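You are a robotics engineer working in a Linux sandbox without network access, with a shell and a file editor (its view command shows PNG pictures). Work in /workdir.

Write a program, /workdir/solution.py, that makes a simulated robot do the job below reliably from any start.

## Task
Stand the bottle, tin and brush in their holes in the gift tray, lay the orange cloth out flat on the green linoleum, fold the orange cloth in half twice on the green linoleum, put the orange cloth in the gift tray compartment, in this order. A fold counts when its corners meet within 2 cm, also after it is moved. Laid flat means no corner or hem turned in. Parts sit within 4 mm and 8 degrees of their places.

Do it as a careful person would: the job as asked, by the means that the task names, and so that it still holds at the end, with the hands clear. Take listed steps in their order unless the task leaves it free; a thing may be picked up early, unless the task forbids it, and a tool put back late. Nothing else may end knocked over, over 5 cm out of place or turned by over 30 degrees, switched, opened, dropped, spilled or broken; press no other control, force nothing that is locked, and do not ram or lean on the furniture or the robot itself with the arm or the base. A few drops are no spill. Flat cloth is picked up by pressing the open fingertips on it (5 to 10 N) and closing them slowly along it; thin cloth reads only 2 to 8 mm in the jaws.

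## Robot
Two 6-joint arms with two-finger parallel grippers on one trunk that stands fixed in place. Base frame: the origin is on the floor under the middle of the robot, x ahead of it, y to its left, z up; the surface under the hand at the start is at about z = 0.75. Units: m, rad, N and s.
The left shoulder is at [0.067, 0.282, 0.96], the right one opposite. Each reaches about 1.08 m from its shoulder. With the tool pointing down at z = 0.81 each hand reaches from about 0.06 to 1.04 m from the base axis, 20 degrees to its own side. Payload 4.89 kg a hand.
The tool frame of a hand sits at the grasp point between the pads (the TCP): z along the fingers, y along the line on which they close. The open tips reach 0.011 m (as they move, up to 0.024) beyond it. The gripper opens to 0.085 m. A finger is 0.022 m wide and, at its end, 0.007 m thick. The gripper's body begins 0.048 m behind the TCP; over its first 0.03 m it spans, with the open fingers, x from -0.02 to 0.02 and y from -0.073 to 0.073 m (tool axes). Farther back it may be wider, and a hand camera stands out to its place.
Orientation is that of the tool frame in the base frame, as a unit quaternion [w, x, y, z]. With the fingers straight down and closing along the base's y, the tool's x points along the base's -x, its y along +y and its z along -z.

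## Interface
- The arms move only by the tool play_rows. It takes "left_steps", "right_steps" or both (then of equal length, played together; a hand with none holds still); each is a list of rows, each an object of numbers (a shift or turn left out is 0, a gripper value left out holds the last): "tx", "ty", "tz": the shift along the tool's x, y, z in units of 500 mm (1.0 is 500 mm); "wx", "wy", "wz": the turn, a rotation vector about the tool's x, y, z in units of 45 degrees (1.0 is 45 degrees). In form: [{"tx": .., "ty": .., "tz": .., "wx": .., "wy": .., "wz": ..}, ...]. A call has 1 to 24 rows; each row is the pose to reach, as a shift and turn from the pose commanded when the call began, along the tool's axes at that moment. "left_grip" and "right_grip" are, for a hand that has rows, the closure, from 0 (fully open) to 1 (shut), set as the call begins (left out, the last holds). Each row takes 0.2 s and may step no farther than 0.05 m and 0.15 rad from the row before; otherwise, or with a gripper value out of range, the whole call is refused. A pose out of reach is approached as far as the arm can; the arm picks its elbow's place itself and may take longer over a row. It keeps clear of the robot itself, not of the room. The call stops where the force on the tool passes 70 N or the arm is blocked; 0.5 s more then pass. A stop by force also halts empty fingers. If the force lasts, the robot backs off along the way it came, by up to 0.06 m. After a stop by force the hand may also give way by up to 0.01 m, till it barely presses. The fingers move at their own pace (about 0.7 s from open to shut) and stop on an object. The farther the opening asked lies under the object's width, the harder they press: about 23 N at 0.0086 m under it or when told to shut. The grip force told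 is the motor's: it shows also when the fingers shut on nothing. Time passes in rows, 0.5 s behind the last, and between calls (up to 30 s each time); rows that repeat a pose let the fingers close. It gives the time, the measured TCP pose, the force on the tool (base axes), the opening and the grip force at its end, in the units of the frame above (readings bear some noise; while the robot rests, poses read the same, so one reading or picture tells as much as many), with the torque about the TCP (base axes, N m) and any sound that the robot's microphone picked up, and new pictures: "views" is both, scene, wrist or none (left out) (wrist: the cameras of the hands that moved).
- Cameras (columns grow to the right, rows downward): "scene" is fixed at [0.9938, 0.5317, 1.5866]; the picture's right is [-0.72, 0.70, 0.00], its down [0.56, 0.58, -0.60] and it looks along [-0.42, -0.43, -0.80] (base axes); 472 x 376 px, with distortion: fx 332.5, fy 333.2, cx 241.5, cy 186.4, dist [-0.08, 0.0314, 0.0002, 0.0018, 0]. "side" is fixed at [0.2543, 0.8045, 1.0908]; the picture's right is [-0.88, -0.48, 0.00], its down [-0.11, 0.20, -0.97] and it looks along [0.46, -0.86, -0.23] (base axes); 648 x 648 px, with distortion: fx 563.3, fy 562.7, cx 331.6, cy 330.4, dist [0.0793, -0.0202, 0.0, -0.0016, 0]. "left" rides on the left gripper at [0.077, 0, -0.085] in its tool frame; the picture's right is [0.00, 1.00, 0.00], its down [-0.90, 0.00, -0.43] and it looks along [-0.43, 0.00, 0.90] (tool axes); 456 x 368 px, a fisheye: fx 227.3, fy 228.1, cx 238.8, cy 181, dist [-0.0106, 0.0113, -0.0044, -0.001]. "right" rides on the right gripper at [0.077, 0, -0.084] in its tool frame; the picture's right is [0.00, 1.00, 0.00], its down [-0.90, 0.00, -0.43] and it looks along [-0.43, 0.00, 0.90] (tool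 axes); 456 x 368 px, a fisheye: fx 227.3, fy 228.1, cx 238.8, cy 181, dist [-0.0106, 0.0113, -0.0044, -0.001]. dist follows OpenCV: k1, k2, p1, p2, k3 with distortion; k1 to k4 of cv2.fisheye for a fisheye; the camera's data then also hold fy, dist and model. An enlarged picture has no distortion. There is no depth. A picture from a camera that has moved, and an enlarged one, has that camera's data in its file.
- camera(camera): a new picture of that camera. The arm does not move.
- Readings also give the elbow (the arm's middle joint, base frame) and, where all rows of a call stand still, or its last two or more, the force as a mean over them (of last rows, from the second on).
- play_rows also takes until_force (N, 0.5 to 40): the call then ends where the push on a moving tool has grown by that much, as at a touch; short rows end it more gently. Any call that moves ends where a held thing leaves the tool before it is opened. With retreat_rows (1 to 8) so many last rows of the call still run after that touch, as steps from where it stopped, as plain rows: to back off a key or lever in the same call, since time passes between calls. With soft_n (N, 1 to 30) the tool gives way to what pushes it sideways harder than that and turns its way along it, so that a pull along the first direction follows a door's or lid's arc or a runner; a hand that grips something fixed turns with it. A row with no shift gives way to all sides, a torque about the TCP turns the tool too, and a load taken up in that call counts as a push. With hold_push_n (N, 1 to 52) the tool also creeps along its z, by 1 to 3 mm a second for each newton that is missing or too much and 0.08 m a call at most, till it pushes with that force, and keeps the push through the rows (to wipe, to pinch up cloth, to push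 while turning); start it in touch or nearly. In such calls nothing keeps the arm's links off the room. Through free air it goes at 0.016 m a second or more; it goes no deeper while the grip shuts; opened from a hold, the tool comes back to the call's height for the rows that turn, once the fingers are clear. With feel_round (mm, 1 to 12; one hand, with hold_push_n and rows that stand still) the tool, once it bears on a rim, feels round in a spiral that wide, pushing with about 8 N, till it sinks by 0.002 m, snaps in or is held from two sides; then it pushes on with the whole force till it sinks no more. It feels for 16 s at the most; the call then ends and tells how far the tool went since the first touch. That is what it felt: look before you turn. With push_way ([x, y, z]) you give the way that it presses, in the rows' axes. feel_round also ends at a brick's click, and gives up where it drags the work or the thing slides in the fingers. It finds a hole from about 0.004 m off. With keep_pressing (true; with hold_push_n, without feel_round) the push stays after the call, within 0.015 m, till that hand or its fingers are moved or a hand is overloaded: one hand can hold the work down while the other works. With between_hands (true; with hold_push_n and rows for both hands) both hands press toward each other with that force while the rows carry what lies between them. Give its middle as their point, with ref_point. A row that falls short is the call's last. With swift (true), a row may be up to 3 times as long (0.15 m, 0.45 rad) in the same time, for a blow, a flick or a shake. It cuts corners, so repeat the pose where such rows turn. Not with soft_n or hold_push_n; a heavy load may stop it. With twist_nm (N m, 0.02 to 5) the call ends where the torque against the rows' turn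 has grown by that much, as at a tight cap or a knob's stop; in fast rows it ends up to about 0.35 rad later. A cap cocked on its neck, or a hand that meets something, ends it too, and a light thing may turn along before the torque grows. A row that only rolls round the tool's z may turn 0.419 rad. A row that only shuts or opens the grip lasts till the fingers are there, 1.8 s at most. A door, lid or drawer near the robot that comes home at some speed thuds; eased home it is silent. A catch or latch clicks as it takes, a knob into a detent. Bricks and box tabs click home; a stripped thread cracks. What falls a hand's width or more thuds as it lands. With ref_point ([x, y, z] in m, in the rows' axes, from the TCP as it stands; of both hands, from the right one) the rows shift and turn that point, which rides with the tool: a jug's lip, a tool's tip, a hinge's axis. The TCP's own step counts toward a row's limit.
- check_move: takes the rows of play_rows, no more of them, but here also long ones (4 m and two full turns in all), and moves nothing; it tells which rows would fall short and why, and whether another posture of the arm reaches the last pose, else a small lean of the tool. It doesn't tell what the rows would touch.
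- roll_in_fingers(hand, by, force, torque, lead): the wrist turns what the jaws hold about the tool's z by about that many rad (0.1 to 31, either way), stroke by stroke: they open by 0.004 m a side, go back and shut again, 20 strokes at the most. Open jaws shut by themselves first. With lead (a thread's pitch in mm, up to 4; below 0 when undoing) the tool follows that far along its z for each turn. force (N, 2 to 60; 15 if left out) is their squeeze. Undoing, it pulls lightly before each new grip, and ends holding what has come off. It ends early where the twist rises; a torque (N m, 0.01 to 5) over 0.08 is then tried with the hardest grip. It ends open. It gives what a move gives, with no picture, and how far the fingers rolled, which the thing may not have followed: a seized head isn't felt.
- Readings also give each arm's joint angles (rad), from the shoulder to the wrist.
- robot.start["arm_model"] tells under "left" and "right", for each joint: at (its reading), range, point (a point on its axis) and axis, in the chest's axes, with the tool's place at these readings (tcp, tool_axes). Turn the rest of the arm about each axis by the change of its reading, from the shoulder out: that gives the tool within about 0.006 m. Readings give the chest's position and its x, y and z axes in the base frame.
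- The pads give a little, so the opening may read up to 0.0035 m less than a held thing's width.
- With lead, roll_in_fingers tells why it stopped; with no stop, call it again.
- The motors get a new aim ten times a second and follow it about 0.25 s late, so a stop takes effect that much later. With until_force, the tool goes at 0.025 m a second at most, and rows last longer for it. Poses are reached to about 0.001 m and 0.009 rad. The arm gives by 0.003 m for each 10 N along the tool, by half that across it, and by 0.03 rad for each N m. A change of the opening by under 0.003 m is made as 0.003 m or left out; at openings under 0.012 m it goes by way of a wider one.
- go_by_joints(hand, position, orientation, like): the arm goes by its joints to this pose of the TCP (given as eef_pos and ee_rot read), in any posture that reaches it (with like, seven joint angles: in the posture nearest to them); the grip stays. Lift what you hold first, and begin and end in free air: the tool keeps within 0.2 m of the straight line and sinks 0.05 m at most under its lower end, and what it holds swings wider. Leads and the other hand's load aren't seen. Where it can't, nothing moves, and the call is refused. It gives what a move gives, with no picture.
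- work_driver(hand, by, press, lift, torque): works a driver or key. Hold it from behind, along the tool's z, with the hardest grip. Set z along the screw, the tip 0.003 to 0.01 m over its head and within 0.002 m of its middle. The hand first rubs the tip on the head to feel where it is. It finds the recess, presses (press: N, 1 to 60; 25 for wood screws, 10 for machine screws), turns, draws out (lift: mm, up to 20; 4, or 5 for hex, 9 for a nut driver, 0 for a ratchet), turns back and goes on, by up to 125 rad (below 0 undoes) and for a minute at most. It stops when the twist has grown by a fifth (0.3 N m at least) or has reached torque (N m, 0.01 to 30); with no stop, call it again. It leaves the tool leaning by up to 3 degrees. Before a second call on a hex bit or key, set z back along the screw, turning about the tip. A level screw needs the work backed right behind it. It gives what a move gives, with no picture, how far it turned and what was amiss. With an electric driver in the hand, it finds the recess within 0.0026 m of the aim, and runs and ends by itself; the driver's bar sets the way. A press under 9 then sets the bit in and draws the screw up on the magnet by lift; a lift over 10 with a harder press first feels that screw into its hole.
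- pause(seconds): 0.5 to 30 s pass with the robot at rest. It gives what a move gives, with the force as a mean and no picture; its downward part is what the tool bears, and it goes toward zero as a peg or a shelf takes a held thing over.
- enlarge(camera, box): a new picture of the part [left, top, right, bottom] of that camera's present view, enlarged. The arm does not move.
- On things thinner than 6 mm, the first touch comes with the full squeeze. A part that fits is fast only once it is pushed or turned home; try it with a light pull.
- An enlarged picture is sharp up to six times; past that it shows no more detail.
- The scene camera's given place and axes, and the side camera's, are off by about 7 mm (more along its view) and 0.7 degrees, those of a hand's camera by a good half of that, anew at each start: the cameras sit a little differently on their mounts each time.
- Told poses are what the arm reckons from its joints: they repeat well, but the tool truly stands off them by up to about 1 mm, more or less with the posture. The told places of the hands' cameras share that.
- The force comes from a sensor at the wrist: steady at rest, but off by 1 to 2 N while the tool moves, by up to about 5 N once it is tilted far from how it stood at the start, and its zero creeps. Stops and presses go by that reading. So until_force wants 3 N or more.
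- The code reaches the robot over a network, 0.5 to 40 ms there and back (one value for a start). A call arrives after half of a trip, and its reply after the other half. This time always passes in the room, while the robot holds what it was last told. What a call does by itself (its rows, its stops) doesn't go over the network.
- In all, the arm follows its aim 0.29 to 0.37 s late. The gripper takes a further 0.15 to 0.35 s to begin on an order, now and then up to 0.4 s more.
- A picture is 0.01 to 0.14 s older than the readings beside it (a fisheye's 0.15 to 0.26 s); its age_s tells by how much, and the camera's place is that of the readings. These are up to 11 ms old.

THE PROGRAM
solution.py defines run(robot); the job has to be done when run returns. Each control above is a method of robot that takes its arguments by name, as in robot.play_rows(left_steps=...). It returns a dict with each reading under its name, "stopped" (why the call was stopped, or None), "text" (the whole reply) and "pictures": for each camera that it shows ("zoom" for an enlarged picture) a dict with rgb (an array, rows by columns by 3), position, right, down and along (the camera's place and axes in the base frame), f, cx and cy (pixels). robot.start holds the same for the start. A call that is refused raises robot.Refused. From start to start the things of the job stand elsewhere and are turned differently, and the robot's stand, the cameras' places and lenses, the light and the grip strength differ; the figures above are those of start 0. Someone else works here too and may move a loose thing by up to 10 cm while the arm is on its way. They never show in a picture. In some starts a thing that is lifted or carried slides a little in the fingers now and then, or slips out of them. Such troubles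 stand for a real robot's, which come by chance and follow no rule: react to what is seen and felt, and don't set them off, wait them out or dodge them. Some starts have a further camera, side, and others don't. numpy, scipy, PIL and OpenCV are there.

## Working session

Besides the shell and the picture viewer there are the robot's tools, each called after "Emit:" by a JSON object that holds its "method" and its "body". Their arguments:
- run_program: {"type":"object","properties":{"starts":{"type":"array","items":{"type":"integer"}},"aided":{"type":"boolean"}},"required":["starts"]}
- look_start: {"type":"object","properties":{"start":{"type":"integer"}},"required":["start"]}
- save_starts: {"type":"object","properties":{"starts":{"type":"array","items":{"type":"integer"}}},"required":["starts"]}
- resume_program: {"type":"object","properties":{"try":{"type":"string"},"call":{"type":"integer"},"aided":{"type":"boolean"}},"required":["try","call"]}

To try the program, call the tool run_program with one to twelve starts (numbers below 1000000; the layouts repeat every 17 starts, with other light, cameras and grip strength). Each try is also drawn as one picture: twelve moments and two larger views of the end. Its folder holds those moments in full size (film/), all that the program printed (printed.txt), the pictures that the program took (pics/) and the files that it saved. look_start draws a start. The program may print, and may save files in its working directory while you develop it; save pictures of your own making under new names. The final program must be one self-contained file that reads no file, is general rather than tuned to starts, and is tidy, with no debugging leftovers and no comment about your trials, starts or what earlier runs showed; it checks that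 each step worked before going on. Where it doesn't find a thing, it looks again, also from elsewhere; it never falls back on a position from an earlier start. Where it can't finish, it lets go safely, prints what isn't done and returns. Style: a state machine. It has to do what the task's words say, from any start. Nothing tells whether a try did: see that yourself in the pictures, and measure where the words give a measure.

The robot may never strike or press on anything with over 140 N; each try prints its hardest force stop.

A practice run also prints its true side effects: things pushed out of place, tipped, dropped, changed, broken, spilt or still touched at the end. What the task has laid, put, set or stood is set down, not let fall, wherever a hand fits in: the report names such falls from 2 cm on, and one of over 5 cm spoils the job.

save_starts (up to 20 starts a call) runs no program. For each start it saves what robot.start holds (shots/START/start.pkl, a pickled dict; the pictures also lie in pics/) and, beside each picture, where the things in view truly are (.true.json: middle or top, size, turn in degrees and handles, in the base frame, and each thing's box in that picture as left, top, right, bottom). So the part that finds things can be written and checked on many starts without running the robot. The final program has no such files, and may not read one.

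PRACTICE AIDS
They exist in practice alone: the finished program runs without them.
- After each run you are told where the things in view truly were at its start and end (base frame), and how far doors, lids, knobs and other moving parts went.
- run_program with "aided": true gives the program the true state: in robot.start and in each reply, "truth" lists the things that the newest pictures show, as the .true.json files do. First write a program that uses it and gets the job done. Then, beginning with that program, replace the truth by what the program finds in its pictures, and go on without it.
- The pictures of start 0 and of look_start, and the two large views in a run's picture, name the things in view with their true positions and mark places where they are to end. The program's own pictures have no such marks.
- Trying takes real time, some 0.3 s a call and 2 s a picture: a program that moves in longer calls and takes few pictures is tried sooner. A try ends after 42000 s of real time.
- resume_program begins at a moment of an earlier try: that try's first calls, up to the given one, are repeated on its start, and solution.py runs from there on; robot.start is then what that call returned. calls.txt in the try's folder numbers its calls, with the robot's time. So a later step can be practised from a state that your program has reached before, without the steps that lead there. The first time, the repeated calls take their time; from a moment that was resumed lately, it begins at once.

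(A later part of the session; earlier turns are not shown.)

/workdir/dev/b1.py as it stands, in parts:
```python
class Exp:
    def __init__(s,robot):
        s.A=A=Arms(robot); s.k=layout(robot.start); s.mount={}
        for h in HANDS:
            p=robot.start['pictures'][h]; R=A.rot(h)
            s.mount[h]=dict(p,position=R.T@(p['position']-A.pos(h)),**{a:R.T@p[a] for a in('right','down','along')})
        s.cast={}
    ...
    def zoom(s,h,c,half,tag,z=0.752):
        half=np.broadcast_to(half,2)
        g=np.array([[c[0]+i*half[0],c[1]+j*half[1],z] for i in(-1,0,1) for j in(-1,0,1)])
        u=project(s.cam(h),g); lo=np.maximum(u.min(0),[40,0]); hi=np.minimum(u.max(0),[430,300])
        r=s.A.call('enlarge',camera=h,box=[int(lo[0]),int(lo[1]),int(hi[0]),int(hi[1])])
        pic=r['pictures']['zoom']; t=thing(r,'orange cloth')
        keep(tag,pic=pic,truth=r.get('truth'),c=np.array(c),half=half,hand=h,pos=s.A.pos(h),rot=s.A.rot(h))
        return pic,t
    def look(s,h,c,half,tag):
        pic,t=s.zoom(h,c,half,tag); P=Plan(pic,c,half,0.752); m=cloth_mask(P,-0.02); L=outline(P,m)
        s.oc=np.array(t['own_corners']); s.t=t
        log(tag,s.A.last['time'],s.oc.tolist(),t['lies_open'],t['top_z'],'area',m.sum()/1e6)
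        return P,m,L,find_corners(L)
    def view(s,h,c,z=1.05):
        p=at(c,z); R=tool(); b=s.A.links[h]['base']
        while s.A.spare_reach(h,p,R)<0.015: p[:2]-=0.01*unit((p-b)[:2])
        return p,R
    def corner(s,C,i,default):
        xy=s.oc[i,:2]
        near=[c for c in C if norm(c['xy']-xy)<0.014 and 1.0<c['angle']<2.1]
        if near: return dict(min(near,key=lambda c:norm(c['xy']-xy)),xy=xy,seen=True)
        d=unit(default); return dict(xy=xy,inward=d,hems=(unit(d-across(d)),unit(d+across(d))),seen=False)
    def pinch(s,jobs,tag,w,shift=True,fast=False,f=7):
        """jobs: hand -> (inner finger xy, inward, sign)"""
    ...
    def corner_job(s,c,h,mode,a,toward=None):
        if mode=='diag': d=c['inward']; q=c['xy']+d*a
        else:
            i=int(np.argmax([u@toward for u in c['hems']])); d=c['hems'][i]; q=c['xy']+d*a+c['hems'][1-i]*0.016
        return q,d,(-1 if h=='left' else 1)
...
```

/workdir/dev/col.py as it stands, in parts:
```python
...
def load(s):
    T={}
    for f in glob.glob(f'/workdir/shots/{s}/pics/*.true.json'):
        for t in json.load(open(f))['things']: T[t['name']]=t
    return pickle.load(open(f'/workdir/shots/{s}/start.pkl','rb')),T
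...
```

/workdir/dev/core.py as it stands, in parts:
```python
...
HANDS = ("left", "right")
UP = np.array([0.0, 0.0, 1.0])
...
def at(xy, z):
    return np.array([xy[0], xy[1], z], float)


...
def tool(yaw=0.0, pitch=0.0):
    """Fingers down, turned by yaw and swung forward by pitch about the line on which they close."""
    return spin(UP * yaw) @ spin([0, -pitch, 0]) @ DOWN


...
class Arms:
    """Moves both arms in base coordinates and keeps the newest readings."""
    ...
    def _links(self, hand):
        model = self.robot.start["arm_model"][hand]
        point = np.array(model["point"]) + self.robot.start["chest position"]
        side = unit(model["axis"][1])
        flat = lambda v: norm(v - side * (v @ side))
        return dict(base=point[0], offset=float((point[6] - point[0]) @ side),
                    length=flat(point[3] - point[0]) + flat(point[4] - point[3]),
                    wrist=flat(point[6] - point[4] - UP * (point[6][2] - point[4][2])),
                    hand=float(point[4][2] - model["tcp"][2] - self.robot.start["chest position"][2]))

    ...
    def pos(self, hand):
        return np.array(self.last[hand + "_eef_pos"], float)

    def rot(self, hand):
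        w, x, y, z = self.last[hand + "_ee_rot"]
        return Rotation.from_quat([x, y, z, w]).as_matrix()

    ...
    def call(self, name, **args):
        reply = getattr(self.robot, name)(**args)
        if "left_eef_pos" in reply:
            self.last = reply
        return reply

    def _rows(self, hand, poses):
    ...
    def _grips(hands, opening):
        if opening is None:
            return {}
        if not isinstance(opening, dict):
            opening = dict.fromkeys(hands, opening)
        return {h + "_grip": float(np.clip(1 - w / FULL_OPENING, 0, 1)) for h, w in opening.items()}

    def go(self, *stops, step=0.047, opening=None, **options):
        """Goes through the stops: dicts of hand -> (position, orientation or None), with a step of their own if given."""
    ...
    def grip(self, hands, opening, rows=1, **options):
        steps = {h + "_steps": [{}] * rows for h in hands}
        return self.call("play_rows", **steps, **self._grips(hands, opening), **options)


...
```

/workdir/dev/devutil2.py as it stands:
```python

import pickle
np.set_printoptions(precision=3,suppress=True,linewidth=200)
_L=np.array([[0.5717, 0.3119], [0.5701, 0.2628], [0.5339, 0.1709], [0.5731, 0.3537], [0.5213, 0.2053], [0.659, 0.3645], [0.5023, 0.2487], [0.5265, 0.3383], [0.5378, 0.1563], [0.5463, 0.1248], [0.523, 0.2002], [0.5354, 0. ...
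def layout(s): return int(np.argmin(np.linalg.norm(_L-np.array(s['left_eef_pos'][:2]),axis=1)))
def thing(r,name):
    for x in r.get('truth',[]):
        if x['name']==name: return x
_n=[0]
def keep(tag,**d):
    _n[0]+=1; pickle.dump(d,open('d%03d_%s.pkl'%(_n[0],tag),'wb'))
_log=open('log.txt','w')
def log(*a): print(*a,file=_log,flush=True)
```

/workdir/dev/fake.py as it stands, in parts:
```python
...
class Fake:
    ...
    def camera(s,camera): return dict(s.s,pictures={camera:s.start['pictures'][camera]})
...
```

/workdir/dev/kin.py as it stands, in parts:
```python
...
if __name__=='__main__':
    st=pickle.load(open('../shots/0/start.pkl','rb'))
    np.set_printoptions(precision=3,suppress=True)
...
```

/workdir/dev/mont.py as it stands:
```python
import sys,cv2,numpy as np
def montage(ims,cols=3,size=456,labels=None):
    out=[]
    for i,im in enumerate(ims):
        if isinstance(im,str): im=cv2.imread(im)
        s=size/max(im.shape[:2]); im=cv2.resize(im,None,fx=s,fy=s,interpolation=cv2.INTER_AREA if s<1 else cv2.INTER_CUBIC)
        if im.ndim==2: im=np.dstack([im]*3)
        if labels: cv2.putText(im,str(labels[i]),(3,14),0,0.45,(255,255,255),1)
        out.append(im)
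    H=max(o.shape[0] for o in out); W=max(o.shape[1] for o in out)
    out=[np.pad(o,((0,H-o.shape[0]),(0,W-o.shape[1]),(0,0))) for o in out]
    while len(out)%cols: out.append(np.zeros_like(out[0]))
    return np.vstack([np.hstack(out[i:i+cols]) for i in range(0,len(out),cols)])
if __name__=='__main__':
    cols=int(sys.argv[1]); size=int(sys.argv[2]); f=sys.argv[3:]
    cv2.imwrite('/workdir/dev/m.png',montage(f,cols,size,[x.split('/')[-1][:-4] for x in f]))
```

View /workdir/dev/m.png

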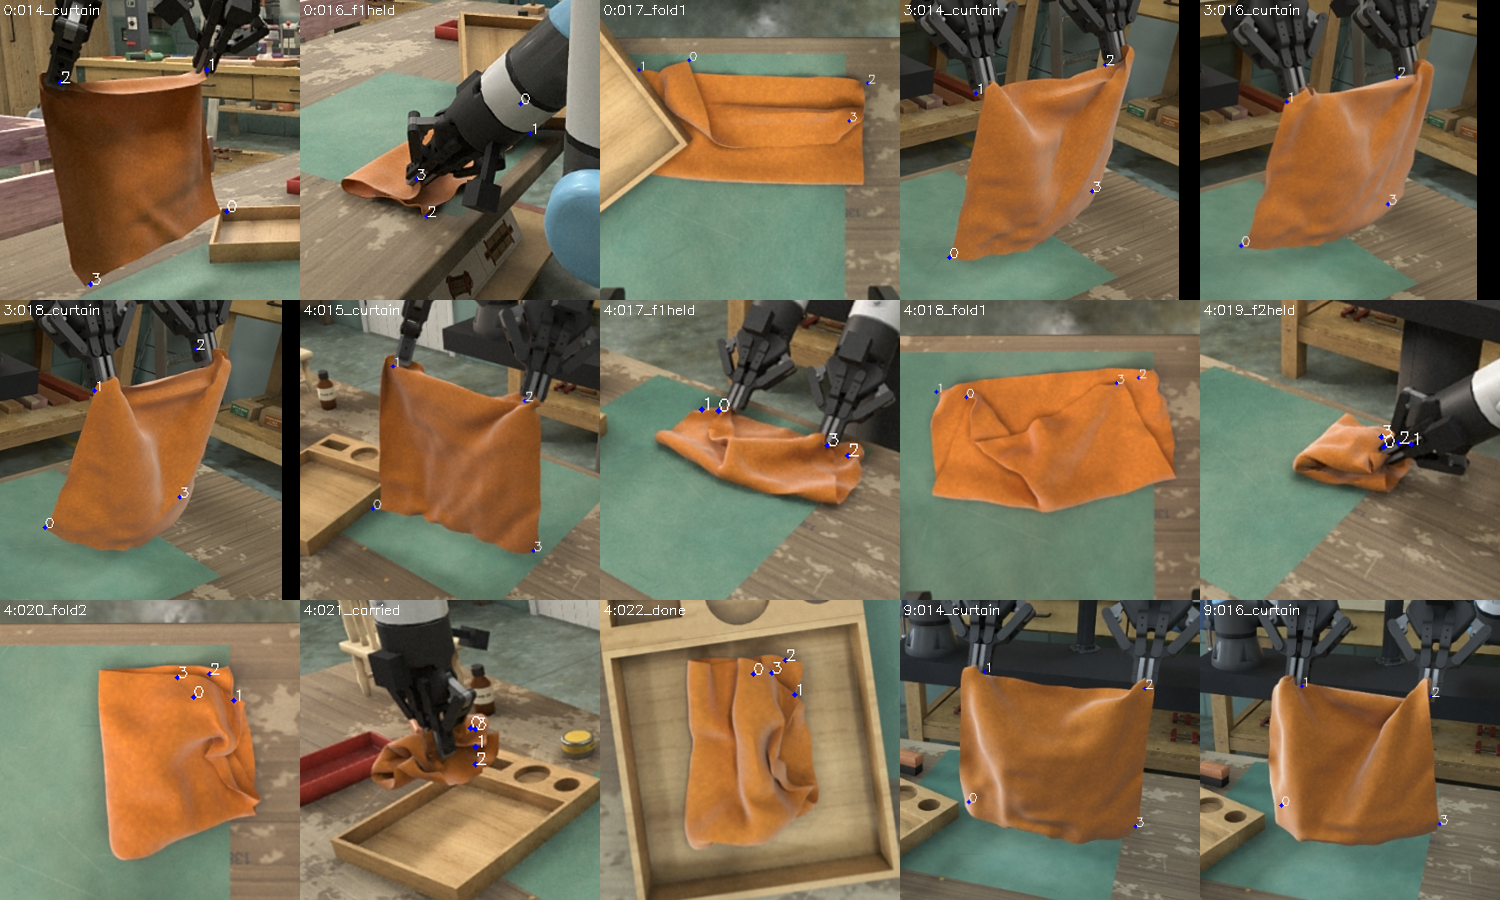

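```bash
cd /workdir
grep -h pinched runs/007_*/log.txt | tr '\n' ' ' | cut -c1-1500; echo; awk '$4=="enlarge"' runs/007_start4/calls.txt | tr '\n' ';'
cd dev; sed -n '/^class Exp/,/^    def run/p' b1.py | head -n -1 > expbase.py; cat > r1.py <<'E'
    def gap(s,h,tag):
        r=s.A.call('enlarge',camera=h,box=[179,170,299,270]); keep(tag,pic=r['pictures']['zoom'])
    def release(s,jobs,w,f):
        A=s.A; hs=list(jobs); now=0.003
        if f: A.grip(hs,None,2,hold_push_n=f)
        for ww in (w/2,w):
            a={h+'_steps':A._rows(h,[(A.pos(h)+at(jobs[h][1],0)*(now-ww)/2,A.rot(h))]*2) for h in hs}
            A.call('play_rows',**a,**A._grips(hs,ww),**(dict(hold_push_n=f) if f else {})); now=ww
    def run(s):
        A=s.A; s.res=[]
        P,m,L,C=s.look('left',[0.71,0.09],0.18,'flat')
        for aL,aR,f in((0.014,0.022,0),(0.018,0.030,4)):
            ctr=s.oc[:,:2].mean(0); jobs={}
            for h,i,a in(('left',3,aL),('right',0,aR)):
                jobs[h]=s.corner_job(s.corner(C,i,ctr-s.oc[i,:2]),h,'diag',a)
            s.pinch(jobs,'T',0.045)
            for h in HANDS: s.gap(h,'gap'+h)
            p={h:A.pos(h) for h in HANDS}
            A.go({h:(p[h]+UP*0.06+[-0.03,0,0],None) for h in HANDS})
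            for h in HANDS: s.gap(h,'gapup'+h)
            A.go({h:(p[h]-UP*0.009+[0.005,0,0],None) for h in HANDS},step=0.02)
            s.release(jobs,0.045,f)
            A.go({h:(A.pos(h)+UP*0.06,None) for h in HANDS})
            for h in HANDS: s.zoom(h,jobs[h][0],0.05,'after'+h)
            A.go(dict(left=s.view('left',[0.72,0.12]),right=(np.array([0.65,-0.2,1.0]),tool())),opening=0.085)
            P,m,L,C=s.look('left',[0.71,0.09],0.18,'flat')
def run(robot):
    robot.start.setdefault('pictures',{})
    import pickle as pk
    E=Exp(robot)
    try: E.run()
    except Exception as e:
        import traceback; print(traceback.format_exc())
    print(' '.join(E.res))
E
python3 - <<'E'
import re
s=open('expbase.py').read()
s=s.replace("""        s.A=A=Arms(robot); s.k=layout(robot.start); s.mount={}
        for h in HANDS:
            p=robot.start['pictures'][h]; R=A.rot(h)""","""        if 'arm_model' not in robot.start: robot.start['arm_model']=_ARM
        s.A=A=Arms(robot); s.k=layout(robot.start); s.mount={}
        for h in HANDS:
            p=robot.start.get('pictures',{}).get(h)
            if p is None or 'model' not in p: p=robot.camera(camera=h)['pictures'][h]
            R=A.rot(h)""")
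open('expbase.py','w').write(s)
import pickle
open('devutil2.py','a').write('_ARM=%r\n'%pickle.load(open('../shots/0/start.pkl','rb'))['arm_model'])
E
cat core.py clothvis.py devutil2.py expbase.py r1.py > ../solution.py
```

```text
C2 pinched [(0.0024, 8.4)] P pinched [(0.0024, 22.9)] C3 pinched [(0.0036, 5.6)] F1 pinched [(0.0027, 10.2), (0.0072, 22.7)] F2 pinched [(0.0, 18.4)] C2 pinched [(0.0019, 44.0)] P pinched [(0.0035, 12.4)] C3 pinched [(0.0027, 4.4)] C2 pinched [(0.0, 16.9)] C2 pinched [(0.0007, 17.7)] P pinched [(0.0027, 4.5)] C3 pinched [(0.0041, 3.4)] C2 pinched [(0.0036, 5.2)] P pinched [(0.0024, 11.7)] C3 pinched [(0.0028, 5.6)] re pinched [(0.0024, 27.2), (0.008, 26.9)] re pinched [(0.002, 27.0), (0.0016, 26.5)] re pinched [(0.0024, 27.2), (0.0032, 5.6)] C2 pinched [(0.0033, 34.9)] P pinched [(0.004, 34.6)] C3 pinched [(0.0024, 8.6)] C2 pinched [(0.0023, 10.5)] P pinched [(0.002, 39.9)] C3 pinched [(0.0023, 40.0)] re pinched [(0.0027, 39.7), (0.0031, 39.4)] re pinched [(0.0023, 39.9), (0.0035, 39.7)] C2 pinched [(0.0, 21.2)] C2 pinched [(0.0024, 25.6)] P pinched [(0.0024, 25.8)] C3 pinched [(0.0027, 3.9)] F1 pinched [(0.002, 3.5), (0.002, 3.5)] F2 pinched [(0.0032, 26.2)] carry pinched [(0.0072, 23.9)] C2 pinched [(0.0028, 12.9)] P pinched [(0.0028, 8.5)] C3 pinched [(0.0028, 7.4)] re pinched [(0.0025, 8.2), (0.0076, 23.5)] re pinched [(0.0101, 30.0), (0.0039, 16.1)] C2 pinched [(0.0021, 5.0)] P pinched [(0.0023, 33.8)] C3 pinched [(0.0027, 6.8)] re pinched [(0.0027, 34.1), (0.0021, 26.9)] re pinched [(0.0023, 34.0), (0.0027, 7.9)] re pinched [(0.0036, 33.7), (0.0021, 12.4)] C2 pinched [(0.0025, 24.0)] P pinched [(0.0027, 5.0)] C3 pinched [(0.0025, 9.8)] C2 pinched [(0.0031, 23.7)] P pinc

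2 2.4 s enlarge;3 2.4 s enlarge;5 6.1 s enlarge;6 6.2 s enlarge;8 8.5 s enlarge;9 8.5 s enlarge;10 8.6 s enlarge;11 8.6 s enlarge;20 21.3 s enlarge;31 38.7 s enlarge;32 38.8 s enlarge;47 64.5 s enlarge;62 92.3 s enlarge;75 115.9 s enlarge;88 135.3 s enlarge;103 163.3 s enlarge;
```

Emit:
{"method": "resume_program", "body": {"try": "007_start4", "call": 62, "aided": true}}

```text
start 4: the program ran to its end; ended at 137 s after 44 calls; force stops 0; side effects: none; picture: runs/008_start4/film.png
truly, at the start (base frame, m): oak gift tray middle [0.875, -0.195, 0.765], turned -82.0 degrees; oil bottle middle [0.646, -0.472, 0.794], turned 147.0 degrees; beeswax tin middle [0.652, -0.235, 0.765], turned -131.0 degrees; wax brush middle [0.773, -0.46, 0.77], turned -114.0 degrees; orange cloth middle [0.759, 0.273, 0.769], its own corners [[0.672, 0.238, 0.751], [0.761, 0.247, 0.751], [0.842, 0.361, 0.751], [0.748, 0.206, 0.78]], 21% lying open; green linoleum top [0.74, 0.02, 0.75], turned -90.0 degrees; gift tray compartment top [0.907, -0.191, 0.755], turned -82.0 degrees; walnut finial middle [0.72, -0.58, 0.993], turned -90.0 degrees; chair spindle middle [0.72, -0.61, 0.904], turned -90.0 degrees; crest rail middle [0.72, -0.64, 0.968], turned -90.0 degrees; chair spindle middle [0.72, -0.64, 0.904], turned -90.0 degrees; doll chair middle [0.67, -0.64, 0.871], turned -90.0 degrees; chair spindle middle [0.72, -0.67, 0.904], turned -90.0 degrees; walnut finial middle [0.72, -0.7, 0.993], turned -90.0 degrees; scrap tray middle [0.91, -0.47, 0.765], turned -90.0 degrees
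truly, at the end (base frame, m): oak gift tray middle [0.875, -0.195, 0.765], turned -82.0 degrees; oil bottle middle [0.646, -0.472, 0.794], turned 147.0 degrees; beeswax tin middle [0.652, -0.235, 0.765], turned -131.0 degrees; wax brush middle [0.773, -0.46, 0.77], turned -114.0 degrees; orange cloth middle [0.707, 0.095, 0.753], its own corners [[0.846, -0.029, 0.756], [0.586, -0.03, 0.751], [0.583, 0.197, 0.751], [0.83, 0.223, 0.751]], 94% lying open; green linoleum top [0.74, 0.02, 0.75], turned -90.0 degrees; gift tray compartment top [0.907, -0.191, 0.755], turned -82.0 degrees; walnut finial middle [0.72, -0.58, 0.993], turned -90.0 degrees; chair spindle middle [0.72, -0.61, 0.904], turned -90.0 degrees; scrap tray middle [0.91, -0.47, 0.765], turned -90.0 degrees; crest rail middle [0.72, -0.64, 0.968], turned -90.0 degrees
T:0.0,1.6 T:2.4,1.6
```

```bash
cd /workdir/dev; grep -E 'pinched|^flat' ../runs/008_start4/log.txt; sed -i "s/        if t:\n//" see.py; python3 see.py 008 'gap.*|after.*' 260 6
```

```text
flat 92.3 [[0.847, -0.037, 0.752], [0.583, -0.023, 0.751], [0.585, 0.199, 0.751], [0.813, 0.231, 0.751]] 0.88 0.776 area 0.067459
T pinched [(0.0, 18.9), (0.0016, 25.9)]
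flat 112.5 [[0.847, -0.033, 0.756], [0.586, -0.03, 0.751], [0.584, 0.198, 0.751], [0.829, 0.228, 0.751]] 0.92 0.769 area 0.069872
T pinched [(0.0024, 3.6), (0.0016, 25.8)]
flat 137.2 [[0.846, -0.029, 0.756], [0.586, -0.03, 0.751], [0.583, 0.197, 0.751], [0.83, 0.223, 0.751]] 0.94 0.77 area 0.071548
```

View /workdir/dev/m.png

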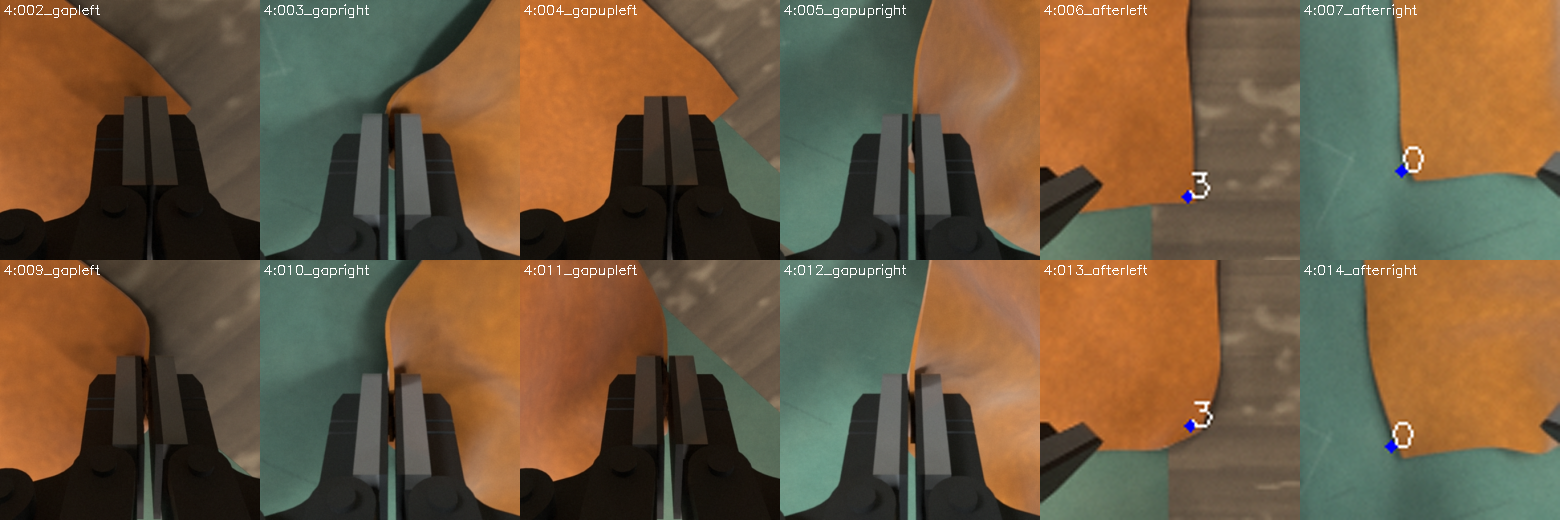

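```bash
cd /workdir/dev; grep -E 'plan|press|close' ../runs/008_start4/log.txt | head -7| cut -c1-250; python3 see.py 008 'flat' 500 3
```

```text
  plan left [0.819 0.237] yaw -0.7579025615789878 pitch 0 0.13992027310633626
  plan right [ 0.847 -0.037] yaw 0.837908151054811 pitch 0 0.04481329742145501
  press 97.5 [(array([0.819, 0.236, 0.751]), array([-0.9,  0.2,  4.3])), (array([ 0.848, -0.038,  0.752]), array([-0.6, -0.6,  5. ]))] None
  close 98.6 [(array([0.815, 0.232, 0.751]), array([0. , 0.8, 6. ]), 0.03, 0.6), (array([ 0.843, -0.033,  0.752]), array([-0.1, -0.9,  7.4]), 0.03, 0.6)] None
  close 100.8 [(array([0.81 , 0.226, 0.751]), array([ 0.2, -0.5,  7.5]), 0.0152, 0.0), (array([ 0.837, -0.027,  0.751]), array([ 0. , -1.3,  7.8]), 0.0149, 0.1)] None
  close 102.6 [(array([0.805, 0.221, 0.751]), array([1.2, 0.2, 7.4]), 0.0, 18.5), (array([ 0.832, -0.022,  0.752]), array([ 0.9, -0.8,  6.9]), 0.0016, 25.7)] None
  plan left [0.832 0.231] yaw -0.787761489028294 pitch 0 0.12549421700346663
```

View /workdir/dev/m.png

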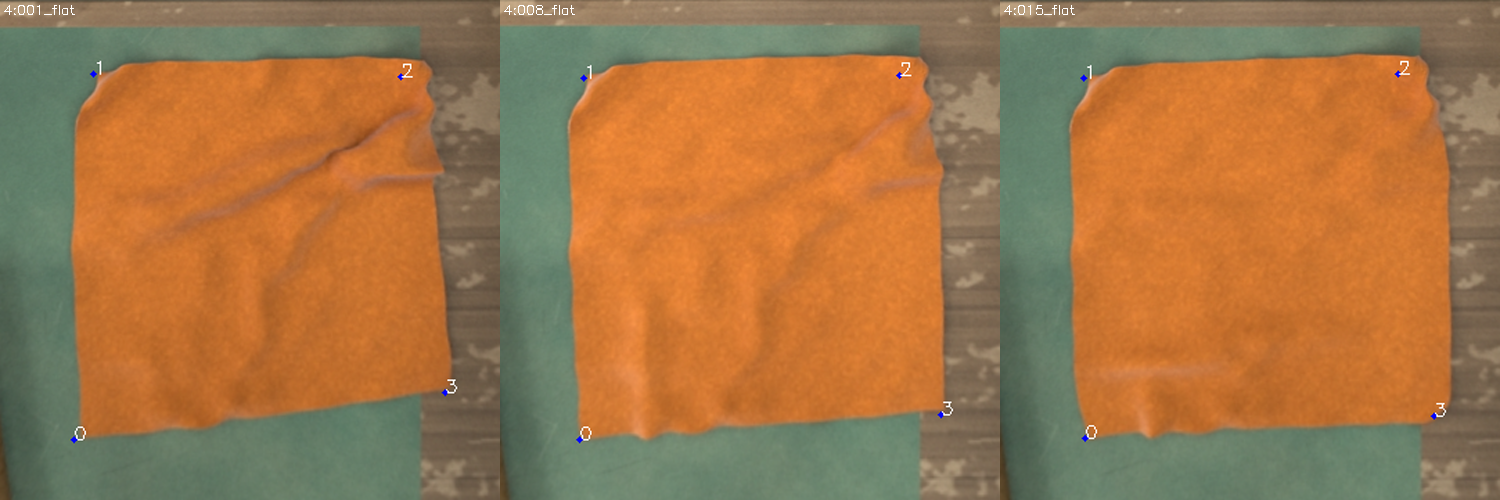

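```bash
cd /workdir; ls; wc -l dev/*.py
```

```text
dev
pics
runs
shots
solution.py
start0
  207 dev/b1.py
   73 dev/base.py
   56 dev/clothvis.py
   21 dev/col.py
  224 dev/core.py
   30 dev/devutil.py
   14 dev/devutil2.py
   23 dev/e1.py
   16 dev/e2.py
   14 dev/e3.py
   28 dev/e4.py
   75 dev/expbase.py
   29 dev/fake.py
   41 dev/kin.py
   17 dev/ls.py
   16 dev/mont.py
   34 dev/r1.py
   29 dev/see.py
   20 dev/t1.py
  967 total
```

```bash
cd /workdir/dev; cat core.py clothvis.py devutil2.py
```

```text
import cv2
import numpy as np
from scipy import ndimage
from scipy.optimize import least_squares
from scipy.spatial.transform import Rotation

HANDS = ("left", "right")
UP = np.array([0.0, 0.0, 1.0])
DOWN = np.diag([-1.0, 1.0, -1.0])
FULL_OPENING = 0.0853
TABLE = 0.75


# ---------------------------------------------------------------- geometry

def unit(v):
    v = np.asarray(v, float)
    return v / (np.linalg.norm(v) + 1e-12)


def norm(v):
    return float(np.linalg.norm(v))


def heading(v):
    return float(np.arctan2(v[1], v[0]))


def way(angle):
    return np.array([np.cos(angle), np.sin(angle)])


def across(v):
    """The vector turned a quarter turn to the left."""
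    return np.array([-v[1], v[0]])


def wrap(angle, period=2 * np.pi):
    return (angle + period / 2) % period - period / 2


def at(xy, z):
    return np.array([xy[0], xy[1], z], float)


def spin(rotvec):
    return Rotation.from_rotvec(rotvec).as_matrix()


def tool(yaw=0.0, pitch=0.0):
    """Fingers down, turned by yaw and swung forward by pitch about the line on which they close."""
    return spin(UP * yaw) @ spin([0, -pitch, 0]) @ DOWN


def leaned(rot, toward, angle):
    """The orientation with the fingers swung by angle toward a level direction."""
    return spin(-angle * at(across(unit(toward)), 0)) @ rot


def tip_reach(opening):
    """How far the finger tips stand out beyond the TCP at this opening."""
    return float(np.interp(opening, [0, 0.02, 0.038, 0.06, 0.08, 0.0853],
                           [0.0245, 0.0245, 0.023, 0.0193, 0.013, 0.011]))


# ---------------------------------------------------------------- arms

class Arms:
    """Moves both arms in base coordinates and keeps the newest readings."""

    def __init__(self, robot):
        self.robot = robot
        self.last = robot.start
        self.links = {h: self._links(h) for h in HANDS}

    def _links(self, hand):
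        model = self.robot.start["arm_model"][hand]
        point = np.array(model["point"]) + self.robot.start["chest position"]
        side = unit(model["axis"][1])
        flat = lambda v: norm(v - side * (v @ side))
        return dict(base=point[0], offset=float((point[6] - point[0]) @ side),
                    length=flat(point[3] - point[0]) + flat(point[4] - point[3]),
                    wrist=flat(point[6] - point[4] - UP * (point[6][2] - point[4][2])),
                    hand=float(point[4][2] - model["tcp"][2] - self.robot.start["chest position"][2]))

    def spare_reach(self, hand, pos, rot):
        """How much farther the arm could stretch at this pose; below 0 it is out of reach."""
        link = self.links[hand]
        wrist = np.asarray(pos) - link["hand"] * rot[:, 2] - link["base"]
        turn = heading(wrist) - np.arcsin(np.clip(link["offset"] / norm(wrist[:2]), -1, 1))
        side = at(across(way(turn)), 0)
        ahead = unit(np.cross(rot[:, 2], side))
        return link["length"] - norm(wrist - link["offset"] * side - link["wrist"] * ahead)

    def pos(self, hand):
        return np.array(self.last[hand + "_eef_pos"], float)

    def rot(self, hand):
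        w, x, y, z = self.last[hand + "_ee_rot"]
        return Rotation.from_quat([x, y, z, w]).as_matrix()

    def opening(self, hand):
        return float(self.last[hand + "_width"])

    def force(self, hand):
        return np.array(self.last[hand + "_force"], float)

    def tips(self, hand):
        return self.pos(hand) + self.rot(hand)[:, 2] * tip_reach(self.opening(hand))

    def call(self, name, **args):
        reply = getattr(self.robot, name)(**args)
        if "left_eef_pos" in reply:
            self.last = reply
        return reply

    def _rows(self, hand, poses):
        pos, rot = self.pos(hand), self.rot(hand)
        rows = []
        for p, r in poses:
            shift = rot.T @ (p - pos) / 0.5
            turn = Rotation.from_matrix(rot.T @ r).as_rotvec() / (np.pi / 4)
            rows.append(dict(zip(("tx", "ty", "tz", "wx", "wy", "wz"), map(float, np.r_[shift, turn]))))
        return rows

    @staticmethod
    def _grips(hands, opening):
        if opening is None:
            return {}
        if not isinstance(opening, dict):
            opening = dict.fromkeys(hands, opening)
        return {h + "_grip": float(np.clip(1 - w / FULL_OPENING, 0, 1)) for h, w in opening.items()}

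    def go(self, *stops, step=0.047, opening=None, **options):
        """Goes through the stops: dicts of hand -> (position, orientation or None), with a step of their own if given."""
        hands = [h for h in HANDS if any(h in stop for stop in stops)]
        now = {h: (self.pos(h), self.rot(h)) for h in hands}
        path = {h: [] for h in hands}
        for stop in stops:
            legs, count = {}, 1
            for h in hands:
                p, r = stop.get(h, now[h])
                p, r = np.asarray(p, float), now[h][1] if r is None else r
                turn = Rotation.from_matrix(now[h][1].T @ r).as_rotvec()
                legs[h] = (now[h], p - now[h][0], turn)
                count = max(count, int(np.ceil(max(norm(p - now[h][0]) / stop.get("step", step), norm(turn) / 0.14))))
                now[h] = (p, r)
            for h, ((p, r), shift, turn) in legs.items():
                path[h] += [(p + shift * k / count, r @ spin(turn * k / count)) for k in range(1, count + 1)]
        for first in range(0, len(path[hands[0]]), 24):
            rows = {h + "_steps": self._rows(h, path[h][first:first + 24]) for h in hands}
            reply = self.call("play_rows", **rows, **self._grips(hands, opening), **options)
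            if reply.get("stopped"):
                break
            opening = None
        return reply

    def grip(self, hands, opening, rows=1, **options):
        steps = {h + "_steps": [{}] * rows for h in hands}
        return self.call("play_rows", **steps, **self._grips(hands, opening), **options)


# ---------------------------------------------------------------- pictures

def project(pic, points):
    """The pixels at which points of the base frame appear in a picture."""
    d = np.asarray(points, float) - pic["position"]
    x, y, z = d @ pic["right"], d @ pic["down"], d @ pic["along"]
    k = pic.get("dist")
    if pic.get("model") == "fisheye":
        r = np.hypot(x, y) + 1e-12
        t = np.arctan2(r, z)
        t = t * np.polyval([k[3], k[2], k[1], k[0], 1], t * t)
        u, v = x / r * t, y / r * t
    else:
        z = np.maximum(z, 1e-3)
        u, v = x / z, y / z
        if k is not None:
            r2 = np.minimum(u * u + v * v, 4)
            gain = np.polyval([k[4], k[1], k[0], 1], r2)
            u, v = (u * gain + 2 * k[2] * u * v + k[3] * (r2 + 2 * u * u),
                    v * gain + k[2] * (r2 + 2 * v * v) + 2 * k[3] * u * v)
    return np.stack([pic["cx"] + pic["f"] * u, pic["cy"] + pic.get("fy", pic["f"]) * v], -1)


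def backproject(pic, pixels, z):
    """Where the rays through pixels of an enlarged picture meet the level z."""
    pixels = np.asarray(pixels, float)
    u, v = (pixels[..., :1] - pic["cx"]) / pic["f"], (pixels[..., 1:] - pic["cy"]) / pic["f"]
    ray = pic["along"] + u * pic["right"] + v * pic["down"]
    return pic["position"] + ray * (z - pic["position"][2]) / ray[..., 2:]


class Plan:
    """A picture redrawn as seen from straight above on one level: rows follow x, columns y."""

    def __init__(self, pic, centre, half, z, cell=0.001):
        half = np.broadcast_to(half, 2)
        self.origin, self.cell, self.z = np.asarray(centre[:2], float) - half, cell, z
        self.eye = np.asarray(pic["position"])
        rows, cols = np.mgrid[:int(2 * half[0] / cell) + 1, :int(2 * half[1] / cell) + 1]
        xy = self.place(np.stack([cols, rows], -1))
        uv = project(pic, np.dstack([xy, np.full(rows.shape, z)])).astype(np.float32)
        height, width = pic["rgb"].shape[:2]
        self.seen = (uv[..., 0] >= 0) & (uv[..., 0] <= width - 1) & (uv[..., 1] >= 0) & (uv[..., 1] <= height - 1)
        self.rgb = cv2.remap(np.ascontiguousarray(pic["rgb"]), uv[..., 0], uv[..., 1], cv2.INTER_LINEAR)

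    def place(self, pixels):
        return self.origin + np.asarray(pixels, float)[..., ::-1] * self.cell

    def pixel(self, xy):
        return ((np.asarray(xy, float)[..., :2] - self.origin) / self.cell)[..., ::-1]

    def sample(self, image, xy):
        pixels = self.pixel(xy)
        return ndimage.map_coordinates(image.astype(np.float32), [pixels[..., 1].ravel(), pixels[..., 0].ravel()],
                                       order=1).reshape(pixels.shape[:-1])


def tints(rgb, blur=0.8):
    """Redness, yellowness and brightness of each pixel."""
    smooth = cv2.GaussianBlur(rgb.astype(np.float32), (0, 0), blur) + 2
    r, g, b = np.moveaxis(np.log(smooth), -1, 0)
    return r - g, g - b, smooth.max(-1)


def cloth_mask(plan, cast=0.0):
    red, yellow, bright = tints(plan.rgb)
    red = red - cast
    weak = ((red > 0.27) & (bright > 35) & plan.seen).astype(np.uint8)
    weak = cv2.morphologyEx(weak, cv2.MORPH_CLOSE, np.ones((3, 3), np.uint8))
    labels, count = ndimage.label(weak)
    if not count:
        return weak > 0
    score = ndimage.sum((red > 0.42) & (yellow > 0.55), labels, np.arange(1, count + 1))
    return ndimage.binary_fill_holes(labels == 1 + int(np.argmax(score)))


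def outline(plan, mask, spacing=0.001):
    """The mask's border as evenly spaced points, with the inside on their left."""
    border = max(cv2.findContours(mask.astype(np.uint8), cv2.RETR_EXTERNAL, cv2.CHAIN_APPROX_NONE)[0], key=len)
    line = ndimage.gaussian_filter1d(plan.place(border[:, 0]), 1.0, axis=0, mode="wrap")
    if np.sum(line[:, 0] * np.roll(line[:, 1], -1) - line[:, 1] * np.roll(line[:, 0], -1)) < 0:
        line = line[::-1]
    line = np.vstack([line, line[:1]])
    run = np.r_[0, np.cumsum(np.linalg.norm(np.diff(line, axis=0), axis=1))]
    s = np.arange(0, run[-1], spacing)
    return np.c_[np.interp(s, run, line[:, 0]), np.interp(s, run, line[:, 1])]


def fit_line(points):
    middle = points.mean(0)
    direction = np.linalg.svd(points - middle, full_matrices=False)[2][0]
    return middle, direction * np.sign(direction @ (points[-1] - points[0]))


def straight_run(line, index, sense, slack=0.004):
    """How many points from index on the outline stays near a straight chord."""
    best = 8
    for count in range(12, min(300, len(line) // 2), 4):
        part = line[(index + sense * np.arange(3, count)) % len(line)]
        if np.abs((part - part[0]) @ across(unit(part[-1] - part[0]))).max() > slack * (0.5 + count / 150):
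            break
        best = count
    return best


def find_corners(line):
    ahead, behind = np.roll(line, -12, 0) - line, line - np.roll(line, 12, 0)
    turn = np.arctan2(behind[:, 0] * ahead[:, 1] - behind[:, 1] * ahead[:, 0], np.sum(ahead * behind, 1))
    corners = []
    for i in np.flatnonzero((turn > 0.7) & (turn == ndimage.maximum_filter1d(turn, 21, mode="wrap"))):
        runs = [straight_run(line, i, sense) for sense in (1, -1)]
        (a, u), (b, v) = [fit_line(line[(i + sense * np.arange(3, min(run, 30))) % len(line)])
                          for sense, run in zip((1, -1), runs)]
        tip = a + u * np.linalg.lstsq(np.c_[u, -v], b - a, rcond=None)[0][0]
        blunt = float(np.linalg.norm(line - tip, axis=1).min())
        corners.append(dict(index=int(i), xy=tip if blunt < 0.004 else line[i], hems=(u, v), inward=unit(u + v), blunt=blunt,
                            runs=(runs[0] / 1000, runs[1] / 1000), angle=float(np.arccos(np.clip(u @ v, -1, 1)))))
    return corners

import pickle
np.set_printoptions(precision=3,suppress=True,linewidth=200)
_L=np.array([[0.5717, 0.3119], [0.5701, 0.2628], [0.5339, 0.1709], [0.5731, 0.3537], [0.5213, 0.2053], [0.659, 0.3645], [0.5023, 0.2487], [0.5265, 0.3383], [0.5378, 0.1563], [0.5463, 0.1248], [0.523, 0.2002], [0.5354, 0.166], [0.5997, 0.2222], [0.5335, 0.1715], [0.5541, 0.083], [0.5757, 0.2309], [0.5512, 0.1]])
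def layout(s): return int(np.argmin(np.linalg.norm(_L-np.array(s['left_eef_pos'][:2]),axis=1)))
def thing(r,name):
    for x in r.get('truth',[]):
        if x['name']==name: return x
_n=[0]
def keep(tag,**d):
    _n[0]+=1; pickle.dump(d,open('d%03d_%s.pkl'%(_n[0],tag),'wb'))
_log=open('log.txt','w')
def log(*a): print(*a,file=_log,flush=True)
_ARM={'left': {'at': [-0.05114, 0.03787, 0.0, 1.64009, 1.67761, 1.57027, -0.05271], 'range': [[-2.96706, 2.96706], [-1.65806, 1.95477], [0.0, 0.0], [0.03491, 2.86234], [-1.15192, 4.76475], [-2.96706, 2.96706], [-3.05433, 3.05433]], 'point': [[0.06, 0.42, 0.0], [0.0671, 0.2822, 0.0], [0.0671, 0.2822, 0.0], [0.0765, 0.4138, 0.4247], [0.4657, 0.4338, 0.3827], [0.4722, 0.3069, 0.3827], [0.572, 0.312, 0.2827]], 'axis': [[0.0, 0.0, -1.0], [-0.0512, 0.9987, 0.0], [0.0, 0.0, 0.0], [-0.0512, 0.9987, 0.0], [0.0512, -0.9987, 0.0], [0.9987, 0.0512, -0.0005], [0.0004, 0.0005, 1.0]], 'slides': [False, False, False, False, False, False, False], 'tcp': [0.572, 0.3119, 0.1406], 'tool_axes': [[-1.0, 0.0015, 0.0004], [0.0015, 1.0, -0.0005], [-0.0004, -0.0005, -1.0]]}, 'right': {'at': [-0.00297, 0.24365, 0.0, 1.44251, 1.68686, 1.57027, -0.00349], 'range': [[-2.96706, 2.96706], [-1.65806, 1.95477], [0.0, 0.0], [0.03491, 2.86234], [-1.15192, 4.76475], [-2.96706, 2.96706], [-3.05433, 3.05433]], 'point': [[0.06, -0.42, 0.0], [0.0604, -0.282, 0.0], [0.0604, -0.282, 0.0], [0.1626, -0.4133, 0.4124], [0.5519, -0.4144, 0.3673], [0.5523, -0.2874, 0.3673], [0.6524, -0.2877, 0.2674]], 'axis': [[0.0, 0.0, 1.0], [0.0029, 1.0, 0.0], [0.0, 0.0, 0.0], [0.0029, 1.0, 0.0], [-0.0029, -1.0, 0.0], [-1.0, 0.0029, -0.0007], [0.0007, 0.0005, -1.0]], 'slides': [False, False, False, False, False, False, False], 'tcp': [0.6525, -0.2876, 0.1254], 'tool_axes': [[-1.0, -0.0005, -0.0007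], [-0.0005, 1.0, 0.0005], [0.0007, 0.0005, -1.0]]}}
```

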